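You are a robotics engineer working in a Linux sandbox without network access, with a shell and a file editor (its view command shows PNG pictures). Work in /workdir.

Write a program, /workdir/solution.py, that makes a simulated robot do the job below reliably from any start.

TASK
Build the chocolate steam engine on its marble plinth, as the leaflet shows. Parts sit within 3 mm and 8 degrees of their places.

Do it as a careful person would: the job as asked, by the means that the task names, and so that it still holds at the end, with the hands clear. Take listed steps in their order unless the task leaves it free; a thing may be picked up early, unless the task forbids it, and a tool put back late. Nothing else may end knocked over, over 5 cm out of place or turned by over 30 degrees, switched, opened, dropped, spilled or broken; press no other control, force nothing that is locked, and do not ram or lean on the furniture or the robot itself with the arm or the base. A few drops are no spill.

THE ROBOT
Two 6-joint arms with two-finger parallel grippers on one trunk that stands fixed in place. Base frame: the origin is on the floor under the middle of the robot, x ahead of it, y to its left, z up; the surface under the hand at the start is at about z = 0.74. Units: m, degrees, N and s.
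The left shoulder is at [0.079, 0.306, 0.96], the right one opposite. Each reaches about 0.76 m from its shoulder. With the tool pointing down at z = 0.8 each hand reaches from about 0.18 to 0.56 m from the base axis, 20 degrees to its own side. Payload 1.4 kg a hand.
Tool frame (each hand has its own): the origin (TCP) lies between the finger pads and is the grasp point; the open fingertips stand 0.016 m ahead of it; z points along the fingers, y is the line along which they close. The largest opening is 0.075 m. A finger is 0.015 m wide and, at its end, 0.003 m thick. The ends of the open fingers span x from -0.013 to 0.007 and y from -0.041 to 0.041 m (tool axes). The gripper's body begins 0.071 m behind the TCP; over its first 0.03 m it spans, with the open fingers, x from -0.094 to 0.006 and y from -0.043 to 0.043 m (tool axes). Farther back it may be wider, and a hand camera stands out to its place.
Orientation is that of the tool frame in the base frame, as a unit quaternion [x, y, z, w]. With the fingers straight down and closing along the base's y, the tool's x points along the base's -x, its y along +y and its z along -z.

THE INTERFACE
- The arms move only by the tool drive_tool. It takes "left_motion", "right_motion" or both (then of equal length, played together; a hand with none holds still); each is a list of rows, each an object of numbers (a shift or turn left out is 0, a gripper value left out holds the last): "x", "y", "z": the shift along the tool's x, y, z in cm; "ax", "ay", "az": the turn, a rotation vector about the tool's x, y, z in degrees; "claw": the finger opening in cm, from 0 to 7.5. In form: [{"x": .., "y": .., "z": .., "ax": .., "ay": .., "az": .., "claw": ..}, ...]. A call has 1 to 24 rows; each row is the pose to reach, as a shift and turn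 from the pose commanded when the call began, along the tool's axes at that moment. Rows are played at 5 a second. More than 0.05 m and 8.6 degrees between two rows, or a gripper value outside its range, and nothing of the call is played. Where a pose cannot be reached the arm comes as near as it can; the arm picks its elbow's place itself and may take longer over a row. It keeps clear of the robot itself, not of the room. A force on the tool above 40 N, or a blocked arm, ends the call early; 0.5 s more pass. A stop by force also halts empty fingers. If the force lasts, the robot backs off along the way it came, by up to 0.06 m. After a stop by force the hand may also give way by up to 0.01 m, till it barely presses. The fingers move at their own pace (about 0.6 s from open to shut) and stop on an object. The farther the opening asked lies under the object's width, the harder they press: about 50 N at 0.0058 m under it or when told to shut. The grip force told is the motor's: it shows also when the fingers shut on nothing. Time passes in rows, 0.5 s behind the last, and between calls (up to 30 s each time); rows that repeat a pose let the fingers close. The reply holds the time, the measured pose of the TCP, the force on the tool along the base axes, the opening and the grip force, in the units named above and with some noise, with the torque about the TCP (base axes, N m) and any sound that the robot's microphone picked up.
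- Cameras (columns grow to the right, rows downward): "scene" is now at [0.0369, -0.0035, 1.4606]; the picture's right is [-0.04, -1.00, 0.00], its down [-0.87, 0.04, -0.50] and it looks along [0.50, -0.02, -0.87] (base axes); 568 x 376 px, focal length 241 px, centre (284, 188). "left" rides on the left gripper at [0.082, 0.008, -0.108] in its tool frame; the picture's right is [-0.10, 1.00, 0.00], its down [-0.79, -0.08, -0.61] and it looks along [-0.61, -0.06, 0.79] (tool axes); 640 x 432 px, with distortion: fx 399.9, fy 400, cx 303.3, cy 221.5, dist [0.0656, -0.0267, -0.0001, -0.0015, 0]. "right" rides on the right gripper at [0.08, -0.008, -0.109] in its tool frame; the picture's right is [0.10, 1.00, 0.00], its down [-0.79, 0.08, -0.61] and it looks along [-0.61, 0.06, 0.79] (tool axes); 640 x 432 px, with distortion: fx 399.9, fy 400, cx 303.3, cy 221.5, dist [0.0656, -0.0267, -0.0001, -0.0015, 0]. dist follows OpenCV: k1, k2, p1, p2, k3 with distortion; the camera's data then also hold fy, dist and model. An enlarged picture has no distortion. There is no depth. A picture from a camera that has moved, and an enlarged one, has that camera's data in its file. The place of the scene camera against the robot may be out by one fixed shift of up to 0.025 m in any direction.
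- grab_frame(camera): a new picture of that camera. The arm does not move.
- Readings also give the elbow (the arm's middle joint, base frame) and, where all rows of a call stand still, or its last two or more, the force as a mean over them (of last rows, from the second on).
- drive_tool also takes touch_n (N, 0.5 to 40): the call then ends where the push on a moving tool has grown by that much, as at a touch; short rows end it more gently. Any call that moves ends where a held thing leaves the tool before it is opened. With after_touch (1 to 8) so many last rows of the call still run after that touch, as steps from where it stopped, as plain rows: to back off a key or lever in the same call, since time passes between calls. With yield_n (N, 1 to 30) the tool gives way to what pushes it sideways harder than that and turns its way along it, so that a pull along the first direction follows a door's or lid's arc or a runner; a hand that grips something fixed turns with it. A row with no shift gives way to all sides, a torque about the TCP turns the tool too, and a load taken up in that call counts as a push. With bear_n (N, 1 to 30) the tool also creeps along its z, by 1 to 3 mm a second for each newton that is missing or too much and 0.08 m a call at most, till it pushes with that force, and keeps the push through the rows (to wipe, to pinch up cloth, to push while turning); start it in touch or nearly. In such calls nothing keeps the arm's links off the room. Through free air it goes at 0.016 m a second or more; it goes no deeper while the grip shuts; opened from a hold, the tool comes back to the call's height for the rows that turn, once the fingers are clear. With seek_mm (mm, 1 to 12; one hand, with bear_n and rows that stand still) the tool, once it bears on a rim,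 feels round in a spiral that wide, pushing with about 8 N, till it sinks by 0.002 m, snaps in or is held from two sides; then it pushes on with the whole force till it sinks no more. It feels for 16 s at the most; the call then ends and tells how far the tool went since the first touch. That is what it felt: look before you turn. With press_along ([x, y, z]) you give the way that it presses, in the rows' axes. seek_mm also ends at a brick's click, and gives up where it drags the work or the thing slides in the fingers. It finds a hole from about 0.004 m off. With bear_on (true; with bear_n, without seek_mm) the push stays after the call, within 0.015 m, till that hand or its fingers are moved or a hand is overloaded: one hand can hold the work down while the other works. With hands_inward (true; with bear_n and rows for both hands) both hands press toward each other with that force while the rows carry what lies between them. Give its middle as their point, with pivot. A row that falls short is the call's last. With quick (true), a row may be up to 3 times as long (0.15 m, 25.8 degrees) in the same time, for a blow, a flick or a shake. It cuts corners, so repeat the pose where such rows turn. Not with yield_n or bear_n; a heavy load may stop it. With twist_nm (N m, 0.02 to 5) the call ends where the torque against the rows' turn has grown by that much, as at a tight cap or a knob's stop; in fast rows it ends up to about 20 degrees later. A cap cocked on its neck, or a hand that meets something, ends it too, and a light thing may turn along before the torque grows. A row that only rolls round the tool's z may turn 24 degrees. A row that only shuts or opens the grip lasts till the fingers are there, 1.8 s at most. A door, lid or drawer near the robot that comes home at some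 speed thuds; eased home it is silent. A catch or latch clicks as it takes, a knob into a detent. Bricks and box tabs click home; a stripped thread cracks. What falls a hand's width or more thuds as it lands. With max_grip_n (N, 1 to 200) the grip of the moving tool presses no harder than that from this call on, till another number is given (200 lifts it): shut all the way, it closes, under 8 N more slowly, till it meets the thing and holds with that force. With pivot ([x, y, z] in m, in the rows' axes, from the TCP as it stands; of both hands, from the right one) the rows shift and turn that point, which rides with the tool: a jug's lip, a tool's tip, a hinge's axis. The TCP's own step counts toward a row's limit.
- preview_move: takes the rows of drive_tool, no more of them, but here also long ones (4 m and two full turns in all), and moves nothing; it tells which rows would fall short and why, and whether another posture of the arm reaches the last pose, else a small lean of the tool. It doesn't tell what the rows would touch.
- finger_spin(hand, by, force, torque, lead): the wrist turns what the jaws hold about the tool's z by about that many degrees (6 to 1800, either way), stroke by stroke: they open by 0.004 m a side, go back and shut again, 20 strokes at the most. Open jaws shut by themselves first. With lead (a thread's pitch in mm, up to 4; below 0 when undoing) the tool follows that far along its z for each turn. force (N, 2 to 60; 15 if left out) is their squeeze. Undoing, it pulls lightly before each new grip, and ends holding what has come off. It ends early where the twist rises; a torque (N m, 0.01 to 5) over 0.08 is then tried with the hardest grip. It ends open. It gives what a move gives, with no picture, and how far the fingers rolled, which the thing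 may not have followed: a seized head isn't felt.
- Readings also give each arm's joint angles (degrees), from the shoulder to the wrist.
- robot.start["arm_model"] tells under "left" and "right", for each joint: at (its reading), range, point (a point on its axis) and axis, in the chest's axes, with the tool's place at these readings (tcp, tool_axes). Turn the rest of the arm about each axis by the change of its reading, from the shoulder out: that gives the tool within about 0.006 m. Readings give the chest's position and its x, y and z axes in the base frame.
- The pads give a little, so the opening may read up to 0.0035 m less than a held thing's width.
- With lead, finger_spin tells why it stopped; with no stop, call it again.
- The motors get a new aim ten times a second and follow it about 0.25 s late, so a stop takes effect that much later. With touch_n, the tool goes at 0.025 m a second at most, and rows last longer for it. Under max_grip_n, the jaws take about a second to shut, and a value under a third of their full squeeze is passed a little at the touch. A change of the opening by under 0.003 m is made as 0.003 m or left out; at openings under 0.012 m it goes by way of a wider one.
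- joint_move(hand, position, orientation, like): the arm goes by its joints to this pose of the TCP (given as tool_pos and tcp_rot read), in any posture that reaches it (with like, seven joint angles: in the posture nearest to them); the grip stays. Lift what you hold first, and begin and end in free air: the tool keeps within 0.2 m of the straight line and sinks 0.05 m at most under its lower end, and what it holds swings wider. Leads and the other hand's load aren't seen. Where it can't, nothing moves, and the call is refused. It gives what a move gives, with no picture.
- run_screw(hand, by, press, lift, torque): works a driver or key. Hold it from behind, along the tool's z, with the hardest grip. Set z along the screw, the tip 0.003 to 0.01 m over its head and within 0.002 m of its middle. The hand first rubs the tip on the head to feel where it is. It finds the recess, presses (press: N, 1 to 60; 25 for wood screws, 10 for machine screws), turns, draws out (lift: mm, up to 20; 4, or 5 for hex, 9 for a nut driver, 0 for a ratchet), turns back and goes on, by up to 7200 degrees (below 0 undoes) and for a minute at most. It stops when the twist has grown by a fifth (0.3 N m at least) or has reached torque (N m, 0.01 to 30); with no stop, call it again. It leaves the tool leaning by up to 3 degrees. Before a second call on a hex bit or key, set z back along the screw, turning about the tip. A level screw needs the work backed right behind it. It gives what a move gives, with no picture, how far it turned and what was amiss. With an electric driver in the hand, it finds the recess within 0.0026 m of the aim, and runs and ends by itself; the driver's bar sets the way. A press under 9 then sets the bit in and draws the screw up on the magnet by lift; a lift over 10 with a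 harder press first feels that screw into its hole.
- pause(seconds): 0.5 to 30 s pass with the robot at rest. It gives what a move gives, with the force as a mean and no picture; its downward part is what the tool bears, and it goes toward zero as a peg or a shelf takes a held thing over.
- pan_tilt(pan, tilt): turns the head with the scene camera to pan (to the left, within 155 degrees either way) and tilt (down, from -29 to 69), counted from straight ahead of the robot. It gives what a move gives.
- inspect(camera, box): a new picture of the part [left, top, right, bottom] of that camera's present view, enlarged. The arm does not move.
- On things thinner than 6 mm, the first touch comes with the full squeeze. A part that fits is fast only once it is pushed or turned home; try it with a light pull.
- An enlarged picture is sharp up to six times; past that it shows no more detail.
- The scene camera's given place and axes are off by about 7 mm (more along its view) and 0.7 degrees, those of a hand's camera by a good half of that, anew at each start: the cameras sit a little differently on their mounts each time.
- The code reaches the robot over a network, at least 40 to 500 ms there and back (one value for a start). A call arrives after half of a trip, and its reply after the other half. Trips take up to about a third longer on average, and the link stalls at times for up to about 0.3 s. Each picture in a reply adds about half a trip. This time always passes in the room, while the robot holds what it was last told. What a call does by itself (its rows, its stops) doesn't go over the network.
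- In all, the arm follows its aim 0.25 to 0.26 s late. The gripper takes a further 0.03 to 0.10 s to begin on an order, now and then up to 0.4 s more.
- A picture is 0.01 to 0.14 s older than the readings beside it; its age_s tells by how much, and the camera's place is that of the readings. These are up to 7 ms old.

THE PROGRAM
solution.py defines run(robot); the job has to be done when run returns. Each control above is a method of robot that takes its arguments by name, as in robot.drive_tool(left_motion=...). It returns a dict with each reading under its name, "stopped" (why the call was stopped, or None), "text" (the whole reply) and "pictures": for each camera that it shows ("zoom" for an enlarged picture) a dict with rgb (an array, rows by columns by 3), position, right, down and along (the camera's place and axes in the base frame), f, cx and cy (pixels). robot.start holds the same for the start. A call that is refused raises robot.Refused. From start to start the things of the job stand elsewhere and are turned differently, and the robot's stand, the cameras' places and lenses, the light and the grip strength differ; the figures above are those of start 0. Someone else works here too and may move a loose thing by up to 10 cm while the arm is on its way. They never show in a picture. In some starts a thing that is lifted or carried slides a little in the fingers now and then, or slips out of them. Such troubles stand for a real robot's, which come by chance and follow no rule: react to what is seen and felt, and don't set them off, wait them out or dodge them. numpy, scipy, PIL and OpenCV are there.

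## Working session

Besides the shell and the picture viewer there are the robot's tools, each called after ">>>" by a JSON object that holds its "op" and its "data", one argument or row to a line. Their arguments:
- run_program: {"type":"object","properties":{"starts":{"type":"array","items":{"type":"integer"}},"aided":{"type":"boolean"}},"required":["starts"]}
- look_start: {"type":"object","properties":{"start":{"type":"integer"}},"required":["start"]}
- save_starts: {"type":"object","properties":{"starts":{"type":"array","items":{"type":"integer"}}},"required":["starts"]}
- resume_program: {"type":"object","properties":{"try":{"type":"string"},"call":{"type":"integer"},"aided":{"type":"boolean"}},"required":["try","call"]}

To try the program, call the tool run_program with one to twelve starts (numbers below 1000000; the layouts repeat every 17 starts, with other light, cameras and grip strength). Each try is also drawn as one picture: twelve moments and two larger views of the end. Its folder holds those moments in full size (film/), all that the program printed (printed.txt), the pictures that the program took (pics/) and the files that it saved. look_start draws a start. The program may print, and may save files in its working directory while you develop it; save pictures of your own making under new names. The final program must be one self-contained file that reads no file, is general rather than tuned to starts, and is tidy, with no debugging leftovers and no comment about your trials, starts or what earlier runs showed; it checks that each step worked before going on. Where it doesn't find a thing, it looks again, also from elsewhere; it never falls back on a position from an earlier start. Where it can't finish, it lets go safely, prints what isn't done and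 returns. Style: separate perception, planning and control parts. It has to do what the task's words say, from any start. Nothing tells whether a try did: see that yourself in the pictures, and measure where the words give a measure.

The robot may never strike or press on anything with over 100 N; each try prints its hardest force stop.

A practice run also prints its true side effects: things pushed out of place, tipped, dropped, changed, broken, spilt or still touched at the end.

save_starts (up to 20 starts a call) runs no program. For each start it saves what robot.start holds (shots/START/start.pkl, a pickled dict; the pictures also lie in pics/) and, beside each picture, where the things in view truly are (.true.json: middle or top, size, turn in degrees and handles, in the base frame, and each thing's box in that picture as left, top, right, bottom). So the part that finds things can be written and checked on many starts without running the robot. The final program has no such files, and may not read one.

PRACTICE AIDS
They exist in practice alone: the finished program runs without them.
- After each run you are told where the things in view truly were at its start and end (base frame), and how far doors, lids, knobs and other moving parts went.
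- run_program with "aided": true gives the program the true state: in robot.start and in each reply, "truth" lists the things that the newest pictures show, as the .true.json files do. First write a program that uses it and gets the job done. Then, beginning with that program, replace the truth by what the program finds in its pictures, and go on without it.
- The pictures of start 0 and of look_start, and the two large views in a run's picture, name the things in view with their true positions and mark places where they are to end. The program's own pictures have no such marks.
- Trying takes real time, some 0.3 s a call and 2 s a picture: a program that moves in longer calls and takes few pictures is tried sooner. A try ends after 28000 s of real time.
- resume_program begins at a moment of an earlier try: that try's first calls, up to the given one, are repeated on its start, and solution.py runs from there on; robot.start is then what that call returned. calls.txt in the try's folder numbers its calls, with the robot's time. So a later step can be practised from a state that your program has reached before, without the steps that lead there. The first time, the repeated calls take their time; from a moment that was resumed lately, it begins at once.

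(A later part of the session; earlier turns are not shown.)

```bash
cd /workdir && cat src/80_task.py
```

```text
# ======================================================================================
# The job: watching
# ======================================================================================

class Watcher:
    """Keeps the scene, and the arms' models, true to what the cameras see."""

    def __init__(self, scene, head, arms):
        self.scene, self.head, self.arms = scene, head, arms
        self.doubts = {}

    def look(self, arm, focus, doubtful=None):
        """Locate the arm, and what it holds, from a picture; gives the view and, if it holds good, the fit."""
        view = arm.view(focus)
        self.scene.ground()
        fit = locate_camera(view, self.scene.things, doubtful)
        good = fit and fit.overall_support(fit.edges)[0] > 0.5
        if good:
            arm.model.learn(view.camera, fit.spread(view.camera))
        if fit:
            fit.undo([t for t in fit.edges if fit.support(t)[0] < 0.5 or t.kind is PLINTH] if good else fit.slots)
        self.scene.reseat()
        if arm.held:
            locate_held(view, arm.held, arm.model.mount, self.scene.things)
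        if good:
            self._watch_seats(view, fit)
        return view, fit if good else None

    def _watch_seats(self, view, fit):
        """Count for each seated part how many pictures in a row have failed to show it where they should."""
        for thing in [t for t in fit.edges if t.seat and not self.scene.is_covered(t)]:
            share, count = fit.support(thing)
            if count > 2 * FEW_EDGES:
                amiss = share < 0.5 and seems_absent(view, thing, self.scene.without(thing), share)
                self.doubts[thing] = self.doubts.get(thing, 0) + 1 if amiss else 0

    def suspect(self, pictures=2):
        """A seated part that so many of the latest pictures have cast doubt on, if there is one."""
        return next((t for t in self.scene.things if t.seat and self.doubts.get(t, 0) >= pictures), None)

    def look_at_engine(self, arm, focus):
        """Look, and make sure that the engine stands where it did; gives the view and the number of its edges."""
        view, fit = self.look(arm, focus)
        fit = fit or Fit(view, self.scene.things, self.scene.engine(), [], reaches=[1.2 * MM])
        share, count = fit.overall_support(self.scene.engine())
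        if share < 0.35 and count > 2 * FEW_EDGES:
            raise SceneChanged("the engine is not where it was")
        return view, count

    def look_past(self, arm, focus):
        """Look at the engine; if the part in the hand hides it, also with that part held to either side."""
        if self.look_at_engine(arm, focus)[1] < 4 * FEW_EDGES:
            start, tools = arm.q, moved(arm.tool, np.outer(BOTH, 45 * MM * self.scene.first(PLINTH).pose[:3, 1]))
            goals, room = arm.model.joints(tools)
            clear = clearance(tools, arm.balls(arm.gap), self.scene.obstacles, 12 * MM) > 10 * MM
            for goal in goals[(room > 0) & clear]:
                arm.travel(goal)
                self.look_at_engine(arm, focus)
            arm.travel(start)

    def visit(self, arm, target, distance, count, margin, blockers=()):
        """Bring the hand camera to that many places in turn from which it sees the target."""
        for goal in viewpoints(arm.model, self.scene.obstacles, target, distance, count, margin, blockers):
            arm.travel(goal, margin=margin - 12 * MM)
            yield

    def look_round(self, arm, thing):
        """Views of a part whose pose is in doubt: from where the hand is, and then from other sides."""
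        yield self.look(arm, thing.centre, thing)[0]
        for _ in self.visit(arm, thing.centre, 0.23, 3, 45 * MM, self.scene.without(thing)):
            yield self.look(arm, thing.centre, thing)[0]

    @staticmethod
    def _rival_poses(view, earlier, thing, others):
        """The ways in which a part may lie, as things with their merits, by this view and the earlier ones."""
        near, aloft = [view.project(thing.centre)], is_aloft(thing)
        finder = functools.partial(Finder, view, thing.kind, others, aloft=aloft)
        level = thing.corners[:, 2].min() if aloft else None
        merits = finder(level=level).candidates(near, rival=thing, most=10) or finder().candidates()
        if earlier and all(borne_out(view, guess, others) < 0.5 for guess in merits):
            merits |= finder(propped=True, level=level).candidates(near, most=10)
        for guess in merits:
            if sum(way_up_is_right(each, guess, others) for each in earlier + [view]) < 0:
                guess.pose = guess.pose @ OVERTURNED
            merits[guess] *= np.prod([borne_out(old, guess, others) for old in earlier])
        return merits

    def identify(self, arm, thing):
        """Look at a loose part with an open mind, till it is plain how it lies; it may also have been moved."""
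        others, earlier, seen = self.scene.without(thing), [], False
        for view in self.look_round(arm, thing):
            merits = self._rival_poses(view, earlier, thing, others)
            earlier.append(view)
            if merits:
                best, seen = max(merits, key=merits.get), True
                thing.pose = thing.kind.nearest_twin(best.pose, thing.pose)
                thing.spread = resting_spread(thing, 2 * MM, 3 * DEG, tilt=2 * DEG)
                plain = all(alike(guess, best) or merit < 0.8 * merits[best] for guess, merit in merits.items())
                way_up_seen = any(way_up_is_right(each, best, others) for each in earlier)
                if plain and way_up_seen and borne_out(view, best, others) > 0.55 and not is_aloft(thing):
                    return
            elif not seen and len(earlier) > 1:
                break
        if not seen:
            self.scene.things.remove(thing)
            raise SceneChanged(f"the {thing.kind.name} is not where it was")
        if is_aloft(thing):
            homes = [thing.at(self.scene.seat_pose(seat)) for seat in self.scene.seats_near(thing)]
            homes = [home for home in homes if sum(way_up_is_right(view, home, others) for view in earlier) >= 0]
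            best = max([thing] + homes, key=lambda guess: np.prod([borne_out(view, guess, others) for view in earlier]))
            thing.pose = thing.kind.nearest_twin(best.pose, thing.pose)
            triangulate(earlier, thing, others)

    def examine(self, arm, thing):
        """Go and look at a loose part from nearby."""
        next(self.visit(arm, thing.centre, 0.23, 1, 45 * MM, self.scene.without(thing)), None)
        self.identify(arm, thing)

    def sits(self, arm, thing, seat, sureness=0.0):
        """Whether the pictures, and how sure it was before, speak for a part sitting there.

        If not, it is loose again, or missing.
        """
        seen, self.doubts[thing] = False, 0
        for view in self.look_round(arm, thing):
            verdict, T = judge_seating(view, self.scene, thing, seat)
            sureness += verdict
            if T is not None:
                thing.pose, seen = T, True
            if abs(sureness) >= 1:
                break
        if sureness >= 0:
            thing.seat, thing.spread = seat, SEATED_SPREAD
            self.scene.reseat()
        else:
            thing.seat, thing.spread = None, level_spread(thing.pose, 2 * MM, 2 * MM, 3 * DEG, 3 * DEG)
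            if not seen:
                self.scene.things.remove(thing)
        return sureness >= 0

    def check_seat(self, arm, thing, seat, sureness=0.0):
        if not self.sits(arm, thing, seat, sureness):
            raise SceneChanged(f"the {thing.kind.name} doesn't sit in its place")

    def inspect_engine(self, arm):
        """Look the engine over from three sides for missing parts, and closely at any that doesn't show seated."""
        target, parts = self.scene.first(PLINTH).centre + 50 * MM * Z, self.scene.engine()[1:]
        sureness = {thing: 0.0 for thing in parts if not self.scene.is_covered(thing)}
        for _ in self.visit(arm, target, 0.28, 3, 50 * MM):
            if self.scene.missing(PARTS):
                self.scene.search_engine(self.look(arm, target)[0])
            view, _ = self.look_at_engine(arm, target)
            for thing in sureness:
                sureness[thing] += judge_seating(view, self.scene, thing, thing.seat)[0]
        for seat in self.scene.open_seats():
            if seat.kind in self.scene.missing(PARTS):
                self.look_into(arm, seat, -0.5)
        for thing in [t for t in sureness if sureness[t] < 1 and not self.scene.is_covered(t)]:
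            self.check_seat(arm, thing, thing.seat, 0.5 if sureness[thing] > -0.5 else 0.0)

    def look_into(self, arm, seat, sureness):
        """Look whether a missing part is in or on that seat after all; tells whether it is."""
        thing = Thing(self.scene.seat_pose(seat), seat.kind.shape, SEATED_SPREAD, seat.kind)
        self.scene.things.append(thing)
        self.sits(arm, thing, seat, sureness)
        return thing in self.scene.things

    def follow(self, arm, thing):
        """Refine where a part is that should not have moved; tells whether it is still there."""
        view, fit = self.look(arm, thing.centre)
        share, count = fit.support(thing) if fit and thing in fit.edges else (0, FEW_EDGES)
        if share < 0.5 and count >= FEW_EDGES:
            believed = thing.pose
            share, count = locate_body(view, thing, self.scene.things, [believed], 6 * MM)
            if share < 0.45 or count < FEW_EDGES:
                thing.pose = believed
        return share >= 0.45 or count < FEW_EDGES

    def survey(self):
        """Bring the scene up to date with the scene camera; the arms have to be parked.

        Parts that turn up in line with the engine are left for the hand cameras to find.
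        """
        view = self.head.view()
        if self.scene.first(PLINTH):
            distance = self.scene.relocate_engine(view)
            for arm in self.arms:
                arm.model.shake(min(distance / 2, 4 * MM))
            self.scene.forget_unseen(view)
        else:
            self.scene.things = []
            self.scene.search(view, FIXTURES, doubt=15 * MM)
            if not self.scene.first(PLINTH):
                self.head.look_elsewhere()
                raise Trouble("the plinth is nowhere to be seen")
            self.scene.level(view)
            self.scene.fence(view)
        known = list(self.scene.things)
        self.scene.search(view, FIXTURES + self.not_in_hand())
        for thing in without_each(self.scene.loose(), known):
            if self.scene.in_line_with_engine(thing, view.eye):
                self.scene.things.remove(thing)

    def not_in_hand(self):
        return without_each(PARTS, [arm.held.kind for arm in self.arms if arm.held])

    def measure_hand(self, arm):
        """Find how the camera sits on the hand; tells whether it could."""
        if arm.gap < WIDEST - 2 * MM:
            arm.open(WIDEST)
        mount = measure_mount(arm.view(bare=True), arm.gap)
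        if mount is not None:
            arm.model.mount, arm.model.mount_measured = mount, True
        return arm.model.mount_measured

    def calibrate(self, arm):
        """Learn the arm's errors by looking at the plinth from several sides."""
        target = self.scene.first(PLINTH).centre
        for _ in self.visit(arm, target, 0.28, 3, 70 * MM):
            if not arm.model.mount_measured:
                self.measure_hand(arm)
            self.look_at_engine(arm, target)

    def sweep(self, arm, kind):
        """Search that arm's half of the table for a part with the hand camera."""
        for x, y in itertools.product((0.35, 0.65), ARM_BASE[arm.side][1] + np.array([-0.2, 0, 0.2])):
            target = np.array([x, y, TABLE_Z])
            for _ in self.visit(arm, target, 0.3, 1, 70 * MM):
                view = self.look(arm, target)[0]
                for propped in (False, True):
                    self.scene.search(view, [k for k in self.not_in_hand() if k is kind], propped=propped)
            if self.scene.loose(kind):
                return


# ======================================================================================
# The job: building
# ======================================================================================

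PRESS_N, MOST_ASIDE = 2.5, 2.3 * MM
SETBACKS = Trouble, ValueError, LookupError  # the latter two come from fits and plans that have nothing to go on
MOST_TROUBLES, MOST_DETOURS = 24, 8
NUDGES = np.array([(0, 0), (0, 0), (1.8, 0), (-1.8, 0), (0, 1.5), (0, -1.5)]) * MM


class Builder:
    """Builds the engine, part by part, checking each step and starting over on a part where one fails."""

    def __init__(self, robot):
        rig, self.scene = Rig(robot), Scene()
        self.arms = {side: Arm(rig, self.scene, side) for side in SIDES}
        self.watcher = Watcher(self.scene, Head(rig), list(self.arms.values()))
        self.active, self.origin = None, None
        self.models = [arm.model for arm in self.arms.values()]
        self.uncalibrated, self.sited, self.inspected = list(self.arms.values()), False, True
        self.failures, self.detours, self.straightened, self.passed_over = [], 0, [], []

    def use(self, side):
        """Park whichever arm is not that one."""
        for arm in self.arms.values():
            if arm.side != side and np.abs(arm.q - parked(arm.side)).max() > 10 * DEG:
                arm.travel(parked(arm.side))
        self.active = self.arms.get(side)
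        return self.active

    def planner(self, thing):
        seats = [seat for seat in self.scene.open_seats() if seat.kind is thing.kind]
        return TransferPlanner(self.scene, self.models, thing, seats, self.failures, self.active and self.active.side,
                               self.detours)

    @contextlib.contextmanager
    def attempt(self, arm, tool):
        """If what is done with the tool at that pose fails, later plans are to shun it."""
        try:
            yield
        except Trouble:
            self.failures.append((arm.side, tool))
            raise

    def count_detour(self, kind):
        self.detours += 1
        if self.detours > MOST_DETOURS:
            raise Trouble(f"the {kind.name} doesn't get any nearer to its place")

    # ---- sliding things

    def reach_for(self, thing, transfer):
        """Bring the open fingers round the plinth or a part that sits on it; gives the arm."""
        arm = self.use(transfer.side)
        arm.travel(arm.model.joints(drawn_back(transfer.taking(thing), HOVER))[0], transfer.grasp.opening)
        for distance in (0.6 * HOVER, 0.25 * HOVER, 0):
            self.watcher.look_at_engine(arm, transfer.taking(thing)[:3, 3])
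            goal = drawn_back(transfer.taking(thing), distance)
            arm.line(goal, 6 * MM, touch_n=GUARD_N)
            arm.settle(goal, 1.2 * MM, 2 * MM)
        return arm

    def slide_plinth(self, transfer):
        """Take the bare plinth by a pillar and slide it; everything is then measured anew."""
< truncated lines 302-352 >
...neChanged(f"the {thing.kind.name} has moved")
            arm.line(moved(tool, thing.centre - planned + height * Z), 6 * MM, free=height > 0, touch_n=GUARD_N)
        arm.bear(-PRESS_N)
        arm.line(moved(arm.tool, pull), 4 * MM, free=False)
        arm.rest()
        thing.pose = moved(thing.pose, pull)
        arm.line(moved(arm.tool, LIFT * Z))
        arm.open(WIDEST)
        self.watcher.examine(arm, thing)
        self.count_detour(thing.kind)

    # ---- taking a part

    def wanted(self):
        """The loose parts to take next, in order: any that lie on the engine, then those of the present step."""
        kinds, loose = [seat.kind for seat in self.scene.open_seats()], self.scene.loose()
        here = self.active.tool[:3, 3] if self.active else np.zeros(3)
        due = sorted((t for t in loose if t.kind in kinds and not is_aloft(t)),
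                     key=lambda t: (kinds.index(t.kind), np.linalg.norm(t.centre - here)))
        return list(filter(is_aloft, loose)) + due

    def search(self):
        """Look for the missing parts of the present step with the hand cameras: on the table, then in their seats."""
        seats = self.scene.open_seats()
        for kind, side in itertools.product(dict.fromkeys(seat.kind for seat in seats), SIDES):
            self.watcher.sweep(self.use(side), kind)
            if self.wanted():
                return
        for seat in seats:
            if self.watcher.look_into(self.use(nearer_side(self.scene.seat_pose(seat)[:3, 3])), seat, -0.15):
                return
        raise Trouble(f"the {seats[0].kind.name} is nowhere to be seen")

    def choose(self):
        """A wanted part, and the first carry of its way to its seat, or None if it has none."""
        parts = self.wanted()
        for thing in parts:
            if transfer := self.planner(thing).plan():
                return thing, transfer
        return parts[self.detours % len(parts)], None

    def hover_over(self, thing, transfer):
        """Bring a hand over the part, planning anew till what it sees bears the plan out; gives that plan."""
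        for attempt in range(5):
            arm, tool = self.use(transfer.side), transfer.taking(thing)
            arm.travel(arm.model.joints(drawn_back(tool, HOVER))[0], transfer.grasp.opening)
            if attempt == 0 or not self.watcher.follow(arm, thing):
                self.watcher.identify(arm, thing)
            distance, angle = pose_gap(arm.tool, drawn_back(transfer.taking(thing), HOVER))
            if pose_gap(tool, transfer.taking(thing))[1] > 20 * DEG or not self.planner(thing).allows(transfer):
                transfer = self.planner(thing).plan()
                if transfer is None:
                    break
            elif distance < 12 * MM and angle < 10 * DEG:
                return transfer
        raise Trouble(f"there is no way to take the {thing.kind.name} to its place")

    def close_on(self, arm, thing, transfer):
        """Shut the fingers on the part, the more exactly placed the less they overlap it."""
        force, width, leeway = thing.kind.grip_n, transfer.grasp.width, (1.5 if transfer.grasp.risk < 0.5 else 1) * MM
        arm.settle(transfer.taking(thing), leeway, leeway, turn=3 * DEG, tries=4)
        holds = arm.pinch(force, width) if thing.kind.soft else arm.close(force)
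        if not (holds and -4.5 * MM < arm.gap - width < 2.5 * MM):
            arm.open(transfer.grasp.opening)
            raise Trouble(f"the fingers have not closed squarely on the {thing.kind.name}")

    def take(self, thing, transfer):
        """Pick a loose part up."""
        transfer = self.hover_over(thing, transfer)
        arm = self.active
        with self.attempt(arm, transfer.taking(thing)):
            for distance, leeway in ((0.6 * HOVER, 2 * MM), (0, 1 * MM)):
                goal = drawn_back(transfer.taking(thing), distance)
                arm.line(goal, touch_n=GUARD_N)
                arm.settle(goal, leeway, leeway)
                if not self.watcher.follow(arm, thing):
                    raise SceneChanged(f"the {thing.kind.name} has moved")
            self.close_on(arm, thing, transfer)
        self.scene.things.remove(thing)
        self.origin, grip = thing.pose, transfer.grip(thing, arm.tool)
        arm.hold(Held(grip, thing.shape, kind=thing.kind, anchor=grip, width=max(transfer.grasp.width, arm.gap + MM)))
        arm.line(moved(arm.tool, LIFT * Z))
        self.watcher.look(arm, apply(arm.tool, arm.held.centre))

    def fetch(self):
        """Pick the next part up or, if a close look shows that it lies too far out for that, drag it nearer."""
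        thing, transfer = self.choose()
        if transfer is None or is_precarious(thing, transfer):
            arm = self.use(nearer_side(thing.centre))
            self.watcher.examine(arm, thing)
            transfer, near = self.planner(thing).plan(), self.scene.seats_near(thing)
            if transfer is None and near and self.watcher.sits(arm, thing, near[0]):
                return
            if not is_aloft(thing) and (transfer is None or (is_precarious(thing, transfer) and self.detours < 3)):
                if stroke := dragging_stroke(arm.model, thing, self.scene.without(thing)):
                    return self.drag(arm, thing, *stroke)
            if transfer is None:
                raise Trouble(f"the {thing.kind.name} is out of reach")
        self.take(thing, transfer)

    # ---- leaving a part

    def bring_over(self, arm, goal):
        tool = goal @ inv(arm.held.pose)
        arm.travel(clear_above(arm.model, tool, arm.balls(arm.gap), self.scene.things))

    def aim(self, arm, goal, height):
        """Hold the part that far over its goal (a function, as it is refined), as nearly as the camera can tell."""
        for _ in range(4):
            tool = moved(goal(), height * Z) @ inv(arm.held.pose)
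            if pose_gap(arm.tool, tool)[0] > 4 * MM:
                arm.line(tool, 6 * MM, touch_n=GUARD_N)
                if arm.miss(tool)[0][2] < -9 * MM:
                    raise Trouble(f"something is in the way of the {arm.held.kind.name}")
            arm.settle(tool, 0.7 * MM, 1.5 * MM, arm.held.pose[:3, 3])
            self.watcher.look_at_engine(arm, goal()[:3, 3])
            offset, angle = arm.held.kind.misfit(arm.tool @ arm.held.pose, goal())
            if np.linalg.norm(offset[:2]) < 1.1 * MM and angle < 1.5 * DEG:
                return

    def come_down(self, arm, goal, height):
        """If the part's way down to that far over its goal is narrow, go it slowly and where it is widest."""
        tool = goal() @ inv(arm.held.pose)
        aside, narrow = way_down(tool, arm.balls(arm.gap), self.scene.without(self.scene.first(PLINTH)), height)
        if narrow > height + 7 * MM:
            self.aim(arm, lambda: moved(goal(), aside), min(narrow, (arm.tool - tool)[2, 3]))
            if not arm.creep(moved(goal(), aside + height * Z) @ inv(arm.held.pose), arm.held.pose[:3, 3]):
                raise Trouble(f"something is in the way of the {arm.held.kind.name}")

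    def sink(self, arm, goal, height):
        """Let the part down to that far over its goal, pressing gently if it sticks; tells whether it got there."""
        tool, foot = moved(goal, height * Z) @ inv(arm.held.pose), arm.held.pose[:3, 3]
        arm.line(tool, 3 * MM, free=False, touch_n=GUARD_N)
        if arm.miss(tool, foot)[0][2] < -2 * MM:
            arm.press(PRESS_N)
        return arm.miss(tool, foot)[0][2] > -2.3 * MM

    def lower(self, arm, goal, entry):
        """Let the part down past its guides, which begin that far over its goal; tells whether they have caught it."""
        if entry < 7 * MM or self.sink(arm, goal(), entry - 4.5 * MM):
            self.sink(arm, goal(), -0.3 * MM)
        self.watcher.look_at_engine(arm, goal()[:3, 3])
        offset, angle = arm.held.kind.misfit(arm.tool @ arm.held.pose, goal())
        across, up = 2.5 * MM if entry < 5 * MM else 4 * MM, np.clip(entry - 3 * MM, 2.5 * MM, 5 * MM)
        return np.linalg.norm(offset[:2]) < across and offset[2] < up and angle < 10 * DEG

    def release(self, arm, T):
        """Let go of the part, which is to come to rest at that pose, and draw the hand back; gives the part."""
        thing = Thing(T, arm.held.shape, level_spread(T, 1.5 * MM, 1.5 * MM, 3 * DEG, 3 * DEG), arm.held.kind)
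        opening = parting_gap(arm.tool, arm.held.width, self.scene.things)
        self.scene.things.append(thing)
        arm.open(opening)
        arm.line(drawn_back(arm.tool, HOVER))
        return thing

    def set_aside(self, arm, goal):
        """Put the part in the hand down on the table, from just over it if the fingers reach lower than it does."""
        self.bring_over(arm, goal)
        room = clearance(goal @ inv(arm.held.pose), hand_balls(arm.gap + SPARE_TO_LEAVE), self.scene.boards, 1.5 * MM)
        for height, stride in ((20 * MM, 6 * MM), (7 * MM, 6 * MM), (-room, 3 * MM)):
            self.watcher.look(arm, goal[:3, 3])
            arm.line(moved(goal, height * Z) @ inv(arm.held.pose), stride, free=height > MOST_DROP, touch_n=GUARD_N)
        self.watcher.identify(arm, self.release(arm, goal))

    def fit(self, arm, seat, goal_now):
        """Put the part in the hand into its seat, at that pose or sliding down from it."""
        relative, nudge = inv(self.scene.seat_pose(seat)) @ goal_now, np.zeros(3)
        entry = max(seat.entry * MM - relative[2, 3], 0)

        def goal():
            return moved(self.scene.best_place(seat) @ relative, nudge)

        self.bring_over(arm, goal())
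        self.watcher.look_past(arm, goal()[:3, 3])
        if doubtful := self.watcher.suspect(pictures=1):
            self.watcher.check_seat(arm, doubtful, doubtful.seat)
            self.bring_over(arm, goal())
            self.watcher.look_past(arm, goal()[:3, 3])
        self.come_down(arm, goal, entry + 4 * MM)
        sight = unit((goal()[:3, 3] - (arm.tool @ arm.model.mount)[:3, 3]) * (1, 1, 0))
        for along, across in NUDGES:
            nudge = along * sight + across * np.cross(Z, sight)
            self.aim(arm, goal, entry + 4 * MM)
            if self.lower(arm, goal, entry):
                return self.watcher.check_seat(arm, self.release(arm, moved(goal(), -relative[2, 3] * Z - nudge)), seat)
            height = (arm.tool @ arm.held.pose)[2, 3] - goal()[2, 3]
            arm.line(moved(arm.tool, max(entry + 4 * MM - height, 3 * MM) * Z), 5 * MM)
        self.failures.append((arm.side, goal() @ inv(arm.held.pose)))
        raise Trouble(f"the {seat.kind.name} doesn't go into its place")

    def carry(self, arm):
        """Take the part in the hand to its seat or, for another grasp, to a free place on the table."""
        grasp = Grasp(inv(arm.held.pose), arm.held.width)
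        transfer = self.planner(arm.held).plan((arm.side, grasp))
        if transfer is None:
            self.failures += 2 * [(arm.side, self.origin @ grasp.tool)]
            self.set_aside(arm, self.origin)
            raise Trouble("the grasp was of no use")
        if transfer.seat:
            with self.attempt(arm, transfer.goal @ grasp.tool):
                self.fit(arm, transfer.seat, transfer.goal)
            self.detours, self.passed_over = 0, []
        else:
            kind = arm.held.kind
            self.set_aside(arm, transfer.goal)
            self.count_detour(kind)

    # ---- the whole job

    def near_engine(self):
        """Whether the working hand is close enough to the parts on the engine to have upset one."""
        seated = [t for t in self.scene.things if t.seat]
        return bool(self.active) and any(np.linalg.norm(t.centre - self.active.tool[:3, 3]) < 0.1 for t in seated)

    def advance(self):
        """Do the next thing that the job needs."""
        holding = self.active and self.active.held
        if self.uncalibrated:
            self.watcher.calibrate(self.use(self.uncalibrated[0].side))
            self.uncalibrated.pop(0)
        elif not self.sited:
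            self.sited = True
            if transfer := better_site(self.scene, self.models):
                self.slide_plinth(transfer)
        elif not holding and (thing := self.watcher.suspect()):
            self.watcher.check_seat(self.use(nearer_side(thing.centre)), thing, thing.seat)
        elif not self.inspected and not holding:
            self.watcher.inspect_engine(self.use(nearer_side(self.scene.first(PLINTH).centre)))
            self.inspected = True
        elif not holding and (thing := self.crooked_part()):
            self.straighten(thing)
            self.inspected = bool(self.scene.open_seats())
        elif holding:
            self.carry(self.active)
            self.inspected = self.inspected and bool(self.scene.open_seats())
        elif self.wanted():
            self.fetch()
        elif self.scene.open_seats():
            self.search()

    def recover(self, trouble):
        """Get the hand clear after some trouble, and look the table over."""
        arm = self.active
        if arm and arm.tool[2, 3] < TABLE_Z + 0.2:
            arm.bias_doubt = 0.7
            arm.line(moved(arm.tool, 25 * MM * Z) if arm.held else drawn_back(arm.tool, 35 * MM))
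        for each in self.arms.values():
            each.regain_command()
        if isinstance(trouble, SceneChanged) or not (arm and arm.held):
            self.use(None)
            self.watcher.survey()
            self.active = arm
            self.inspected = self.inspected and not self.scene.missing(self.watcher.not_in_hand())

    def leave_off(self):
        """Set down what is still in a hand, and get both arms clear."""
        for _ in range(3):
            try:
                if self.active and self.active.held:
                    self.set_aside(self.active, self.origin)
                return self.use(None)
            except SETBACKS as trouble:
                print(f"Trouble: {trouble}.")

    def build(self):
        for arm in self.arms.values():
            with contextlib.suppress(*SETBACKS):
                self.watcher.measure_hand(arm)
        pending, troubles = SceneChanged(), 0
        while (self.scene.open_seats() or not self.inspected or self.crooked_part()) and troubles < MOST_TROUBLES:
            try:
                if pending:
                    self.recover(pending)
                    pending = None
                self.advance()
            except SETBACKS as trouble:
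                print(f"Trouble: {trouble}.")
                pending, troubles = trouble, troubles + 1
                self.inspected = self.inspected and not self.near_engine()
        self.leave_off()
        lacking = [seat.kind.name for seat in SEATS if not self.scene.occupant(seat)]
        print(f"Not in place: {', '.join(lacking)}." if lacking else "The engine is built.")


def run(robot):
    Builder(robot).build()
```

```bash
cd /workdir && sed -n 298,356p src/80_task.py
```

```text
        return arm

    def slide_plinth(self, transfer):
        """Take the bare plinth by a pillar and slide it; everything is then measured anew."""
        plinth = self.scene.first(PLINTH)
        arm = self.reach_for(plinth, transfer)
        try:
            arm.close(PLINTH.grip_n)
            if abs(arm.gap - transfer.grasp.width) < 4 * MM:
                arm.haul(blend(plinth.pose, transfer.goal, OVERSHOOT) @ inv(plinth.pose) @ arm.tool)
        finally:
            plinth.pose = levelled(arm.tool @ inv(transfer.grasp.tool), TABLE_Z)
            arm.open(transfer.grasp.opening)
        arm.line(drawn_back(arm.tool, HOVER))
        self.use(None)
        self.scene.things.remove(plinth)
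        self.uncalibrated = list(self.arms.values())
        for model in self.models:
            model.shake(3 * MM)
        self.watcher.survey()

    def crooked_part(self):
        """A seated part that the play in the engine has left too far aside, if there is one."""
        seated = [t for t in map(self.scene.occupant, SEATS) if t and t not in self.passed_over]
        return next((t for t in seated if self.scene.aside(t) > MOST_ASIDE and self.straightened.count(t) < 2), None)

    def straighten(self, thing):
        """If more looks bear it out and there is room, take hold of such a part and shift it to its true place."""
        self.passed_over.append(thing)
        arm = self.use(nearer_side(thing.centre))
        for _ in self.watcher.visit(arm, thing.centre, 0.23, 2, 45 * MM, self.scene.without(thing)):
            self.watcher.look_at_engine(arm, thing.centre)
            if self.scene.aside(thing) < 0.9 * MOST_ASIDE:
                return
        if transfer := self.planner(thing).plan_shift(-self.scene.drift(thing)):
            self.straightened.append(self.passed_over.pop())
            arm = self.reach_for(thing, transfer)
            self.close_on(arm, thing, transfer)
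            try:
                grip = transfer.grip(thing, arm.tool)
                thing.pose = arm.tool @ grip
                arm.settle(moved(arm.tool, -self.scene.drift(thing)), 0.7 * MM, 3 * MM, grip[:3, 3], 3 * DEG, 2)
                thing.pose = arm.tool @ grip
            finally:
                arm.open(transfer.grasp.opening)
            arm.line(drawn_back(arm.tool, HOVER))
            self.watcher.check_seat(arm, thing, thing.seat)

    def drag(self, arm, thing, tool, pull):
        """Bear on a part with the shut fingertips, and draw it along."""
        planned = thing.centre
        arm.travel(arm.model.joints(moved(tool, LIFT * Z))[0], 0)
        for height in (10 * MM, 0):
            if not self.watcher.follow(arm, thing):
                raise SceneChanged(f"the {thing.kind.name} has moved")
            arm.line(moved(tool, thing.centre - planned + height * Z), 6 * MM, free=height > 0, touch_n=GUARD_N)
        arm.bear(-PRESS_N)
        arm.line(moved(arm.tool, pull), 4 * MM, free=False)
        arm.rest()
```

```bash
cd /workdir && cat src/70_control.py
```

```text
# ======================================================================================
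# Control: the head and the arms
# ======================================================================================

GUARD_N, FULL_GRIP_N, LEAST_GRIP_N = 25, 200, 0.8


class Trouble(Exception):
    """A step has not worked out; the job goes on from a fresh look."""


class SceneChanged(Trouble):
    """Something doesn't lie where it is believed to."""


class Rig:
    """The robot, with its latest readings."""

    def __init__(self, robot):
        self.robot, self.readings = robot, dict(robot.start)

    def call(self, control, **arguments):
        try:
            reply = getattr(self.robot, control)(**arguments)
        except self.robot.Refused as refusal:
            raise Trouble(f"{control} was refused: {refusal}") from refusal
        self.readings.update(reply)
        return reply

    def picture(self, camera, box):
        return self.call("inspect", camera=camera, box=[float(edge) for edge in box])["pictures"]["zoom"]

    def frame_size(self, camera):
        return np.array(self.robot.start["pictures"][camera]["rgb"].shape[1::-1])

    def enlarged(self, camera, pixel, zoom):
        """A picture of the part of the camera's view round that pixel."""
        size = self.frame_size(camera)
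        corner = np.clip(pixel - size / zoom / 2, 0, size - size / zoom)
        return self.picture(camera, [*corner, *(corner + size / zoom)])


class Head:
    """Takes in the whole table with the scene camera."""
    ZOOM, AIMS = 3, ((0, 56), (15, 48), (-15, 48), (0, 64))

    def __init__(self, rig):
        self.rig, self.camera, self.aims = rig, None, itertools.cycle(self.AIMS)

    def look_elsewhere(self):
        self.camera = None

    def view(self):
        if self.camera is None:
            pan, tilt = next(self.aims)
            self.rig.call("pan_tilt", pan=pan, tilt=tilt)
        self.rig.call("pause", seconds=0.5)
        whole = self.rig.call("grab_frame", camera="scene")["pictures"]["scene"]
        if self.camera is None:
            self.camera = Body(camera_pose(whole["position"], whole["right"], whole["along"]), None,
                               spread_of(15 * MM, 0.7 * DEG))
        corners = apply(inv(self.camera.pose), [(x, y, TABLE_Z) for x in (0.2, 0.95) for y in (-0.66, 0.76)])
        pixels = corners[:, :2] / corners[:, 2:] * whole["f"] + (whole["cx"], whole["cy"])
        size = self.rig.frame_size("scene")
        low, high, tile = np.maximum(pixels.min(0), 0), np.minimum(pixels.max(0), size), size / self.ZOOM
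        centres = [np.linspace(a + t / 2, b - t / 2, int(np.ceil((b - a) / t))) for a, b, t in zip(low, high, tile)]
        tiles = [self.rig.enlarged("scene", np.array(centre), self.ZOOM) for centre in itertools.product(*centres)]
        rgb, f, centre = stitch(whole, tiles, self.ZOOM)
        return View(rgb, f, centre, self.camera, table_tint(rgb))


class Arm:
    """Moves one arm to true poses, and takes pictures with its camera. held is a part given in the tool frame."""
    ZOOM = 2
    JOINT_LAG = np.array([0.13, 0.35, 0.18, 0.15, 0.19, 0.18]) * DEG
    JOINT_STIFFNESS = np.array([80, 80, 80, 14, 13, 13])
    MOST_BIAS = np.repeat([12 * MM, 3 * DEG], 3)

    def __init__(self, rig, scene, side):
        self.rig, self.scene, self.side, self.model = rig, scene, side, ArmModel(side)
        self.held, self.held_gap, self.load, self.tint = None, 0.0, 0.0, None
        self.command, self.command_known, self.bias, self.bias_doubt = self.reading, True, np.zeros(6), 0.5

    def _read(self, name):
        return self.rig.readings[f"{self.side}_{name}"]

    @property
    def reading(self):
        return pose(Rotation.from_quat(self._read("tcp_rot")).as_matrix(), self._read("tool_pos"))

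    @property
    def q(self):
        return inverse(self.side, self.reading)[0]

    @property
    def tool(self):
        return self.model.tool(self.q)

    @property
    def gap(self):
        return self._read("finger_gap")

    @property
    def point(self):
        """The point of the tool that matters most."""
        return self.held.centre if self.held else PAD

    def _joints(self, poses):
        return np.array([self.model.nearest_joints(T, self.point) for T in poses])

    def _play(self, commands, opening=None, **options):
        """Play rows to these poses. The robot counts them from its last command, so that is kept track of."""
        pairs = list(zip([self.command, *commands], commands))
        counts = [int(np.max(np.divide(pose_gap(a, b), (48 * MM, 8 * DEG)))) + 1 for a, b in pairs]
        commands = np.vstack([blend(a, b, np.arange(1, n + 1) / n) for (a, b), n in zip(pairs, counts)])
        claw = {} if opening is None else {"claw": 100 * float(opening)}
        for part in np.array_split(commands, -(-len(commands) // 24)):
            steps = pose_step(inv(self.command) @ part) * np.repeat([100, 1 / DEG], 3)
            rows = [dict(zip(("x", "y", "z", "ax", "ay", "az"), step.tolist()), **claw) for step in steps]
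            reply = self.rig.call("drive_tool", **{f"{self.side}_motion": rows}, **options)
            stop = reply["stopped"] or ("as far as the arm can" in reply["text"] and "out of reach")
            self.command, self.bias_doubt = (self.reading, 0.8) if stop else (part[-1], self.bias_doubt)
            self.command_known = self.command_known and not stop
            if self.held and (self.gap < self.held_gap - 5 * MM or "left the tool" in str(stop)):
                kind, self.held, self.load = self.held.kind, None, 0.0
                raise Trouble(f"the {kind.name} has slipped out of the fingers")
            if stop:
                raise Trouble(f"the {self.side} arm was stopped: {stop}")

    def regain_command(self):
        """A stop leaves the robot's last command known only roughly; in free air, give it one in full."""
        if not self.command_known:
            command = self.reading
            self.rig.call("joint_move", hand=self.side, position=self._read("tool_pos"),
                          orientation=self._read("tcp_rot"), like=self._read("joint angles"))
            self.command, self.command_known, self.bias, self.bias_doubt = command, True, np.zeros(6), 0.8

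    def _sag(self, q):
        """How far the joints give way, at these readings, to each newton that pulls the held part down."""
        nudged = forward(self.side, q[:, None] + 1e-4 * np.eye(7, 6, -1))
        heights = apply(nudged, [self.point])[..., 0, 2]
        return (heights[:, 1:] - heights[:, :1]) / 1e-4 / self.JOINT_STIFFNESS

    def _drive(self, q, opening=None, free=True, **options):
        """Go through rows of joint readings, leading each joint by what friction and load hold it back.

        What is missed at the end of a move in free air is put down, in part, to the last command or the load.
        """
        leads = [np.zeros(6)]
        for step in np.diff([self.q, *q], axis=0):
            leads.append(np.clip(leads[-1] + step, -self.JOINT_LAG, self.JOINT_LAG))
        led = forward(self.side, q + leads[1:] + self.load * self._sag(q))
        led = inverse(self.side, pose(rot(self.bias[3:]) @ led[:, :3, :3], led[:, :3, 3] + self.bias[:3]))[0]
        self._play(forward(self.side, within_limits(led, 0.3 * DEG)), opening, **options)
        wanted = forward(self.side, q[-1])
        if pose_gap(self.reading, wanted)[0] > 4 * MM:
            self.rig.call("pause", seconds=1)
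        if free:
            got = self.reading
            self.bias += self.bias_doubt * np.r_[wanted[:3, 3] - got[:3, 3], rotvec(wanted[:3, :3] @ got[:3, :3].T)]
            self.bias = np.clip(self.bias, -self.MOST_BIAS, self.MOST_BIAS)
            self.bias_doubt = max(self.bias_doubt / (1 + self.bias_doubt), 0.25)

    def _follow(self, q, stride, opening=None, **options):
        """Go through these joint readings by at most stride a row, easing in and out."""
        poses = forward(self.side, q)
        distance, angle = pose_gap(poses[:-1], poses[1:])
        turn = np.maximum(angle, 1.3 * np.abs(np.diff(q[:, :3], axis=0)).max(1))
        progress = np.r_[0, np.cumsum(np.maximum(distance / stride, turn / (7 * DEG)) + 1e-9)]
        rows = int(np.ceil(progress[-1])) + 2
        weights = np.minimum(np.minimum(np.arange(rows) + 1, rows - np.arange(rows)), 2)
        marks = progress[-1] * np.cumsum(weights) / weights.sum()
        along = np.stack([np.interp(marks, progress, joint) for joint in q.T], 1)
        for part in np.array_split(along, -(-rows // 23)):
            self._drive(np.vstack([part, part[-1]]), opening, **options)

    def balls(self, opening):
        balls = hand_balls(opening)
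        if self.held:
            carried = part_balls(self.held.shape)
            balls = np.vstack([balls, np.column_stack([apply(self.held.pose, carried[:, :3]), carried[:, 3]])])
        return balls

    def travel(self, goal, opening=None, margin=35 * MM):
        """Go to the joint readings goal on a way that is clear of everything, and set the empty fingers.

        These come to an opening exactly only from some way off, and with no limit on their force.
        """
        goal = within_limits(goal, 1.5 * DEG)
        way = free_way(self.model, self.q, goal, self.balls(max(self.gap, opening or 0)), self.scene.obstacles, margin)
        if way is None:
            raise Trouble(f"there is no free way for the {self.side} arm")
        self._follow(way, (30 if self.held else 40) * MM, opening, **({"max_grip_n": FULL_GRIP_N} if opening else {}))
        if opening and abs(self.gap - opening) > 0.4 * MM:
            for gap in (opening + 2 * JAW_STEP, opening):
                self._play(np.array([self.command] * 4), min(gap, WIDEST))

    def line(self, goal, stride=10 * MM, **options):
        """Go straight to a true pose."""
        self._follow(np.vstack([self.q, self._joints(blend(self.tool, goal, np.arange(1, 9) / 8))]), stride, **options)

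    def miss(self, goal, point=PAD):
        """How far a point given in the tool frame is from where the goal has it, and the turn that is left."""
        return apply(goal, point) - apply(self.tool, point), pose_gap(self.tool, goal)[1]

    def settle(self, goal, across, up, point=PAD, turn=0.8 * DEG, tries=3):
        """Make up for the joints' friction and sag, till the tool is that near to a true pose; tells whether it is."""
        for attempt in range(tries + 1):
            offset, angle = self.miss(goal, point)
            if np.linalg.norm(offset[:2]) < across and abs(offset[2]) < up and angle < turn:
                return True
            if attempt >= 2 and np.linalg.norm(offset) > 7.5 * MM:
                raise Trouble(f"the {self.side} arm doesn't get where it should")
            if attempt < tries:
                self._drive(self._joints(blend(self.tool, goal, [0.5, 1]))[[0, 1, 1, 1]])
        return False

    def creep(self, goal, point):
        """Go straight down to a true pose, in steps too short to press hard on anything; tells whether it got there."""
        count = int(pose_gap(self.tool, goal)[0] / (4 * MM)) + 1
        for step in blend(self.tool, goal, np.arange(1, count + 1) / count):
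            self.line(step, 5 * MM, free=False, touch_n=GUARD_N)
            if self.miss(step, point)[0][2] < -6 * MM:
                return False
        return True

    def haul(self, goal):
        """Drag what the fingers hold or bear on toward a true pose, and make up for how far it lags."""
        bias = self.bias.copy()
        for _ in range(2):
            self.line(goal, 5 * MM)
        self.bias = bias

    def bear(self, load):
        """Stay in place, pulling the held part straight up with that many newtons; below 0 that presses it down."""
        self.load = load
        self._drive(np.array([self.q] * 4), free=False)

    def press(self, force):
        """Press the held part straight down with about that force, and ease off by what the joints have given."""
        before, weight = self.reading, self.load
        self.bear(-force)
        self.load = weight
        self._play(np.array([moved(self.reading, np.clip((before - self.reading)[2, 3], 0, 2 * MM) * Z)] * 3))

    def hold(self, part):
        """Take note of the part between the shut fingers, and take up its weight."""
        self.held, self.held_gap, self.load = part, self.gap, part.kind.weight_n

    def rest(self):
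        """Stop pushing, even against the joints' friction, which the fingers shake off as they move."""
        self.load = 0.0
        self._play(np.array([self.reading] * 2))

    def open(self, opening):
        self.held, self.bias_doubt = None, 0.6
        self.rest()
        self._play(np.array([self.command] * 4), min(opening, WIDEST))

    def close(self, force, stop=0.0):
        """Shut the fingers with at most that force, and no farther than to that gap; tells whether they press."""
        self.rest()
        self._play(np.array([self.command] * 2), stop, max_grip_n=force)
        self.rig.call("pause", seconds=0.5)
        self.bias_doubt = 0.7
        return self._read("grasp_force") >= LEAST_GRIP_N

    def pinch(self, force, width):
        """Close on a soft part, which one step of the jaws too many would crush; tells whether they hold it.

        They are told to stop just inside its width and, if that is not enough, start again to end 1 mm deeper.
        """
        steps = int((self.gap - width + MOST_SQUEEZE) / JAW_STEP)
        for _ in range(5):
            if self.close(force, self.gap - steps * JAW_STEP):
                return True
            if self.gap < width - JAW_STEP:
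                break
            steps = 2
            self._play(np.array([self.command] * 2), self.gap + steps * JAW_STEP - 1 * MM, max_grip_n=FULL_GRIP_N)
        return False

    def view(self, focus=None, bare=False):
        """What the hand camera sees, in finer detail round the focus; bare leaves the hand itself in the picture."""
        self.rig.call("pause", seconds=0.5)
        whole = self.rig.picture(self.side, [0, 0, *self.rig.frame_size(self.side)])
        camera = self.model.camera(self.q)
        local = apply(inv(camera.pose), self.tool[:3, 3] if focus is None else focus)
        pixel = local[:2] / max(local[2], 0.05) * whole["f"] + (whole["cx"], whole["cy"])
        rgb, f, centre = stitch(whole, [self.rig.enlarged(self.side, pixel, self.ZOOM)], self.ZOOM)
        if bare:
            tints = [table_tint(rgb)] + [self.tint] * (self.tint is not None)
            self.tint = max(tints, key=lambda tint: tint[1] - tint[0])
            return View(rgb, f, centre, Body(self.model.mount), self.tint)
        to_camera = inv(self.model.mount)
        riders = [Body(to_camera, shape) for shape in finger_shapes(self.gap)]
        if self.held:
            riders.append(Body(to_camera @ self.held.pose, self.held.shape))
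        return View(rgb, f, centre, camera, self.tint, riders)
```

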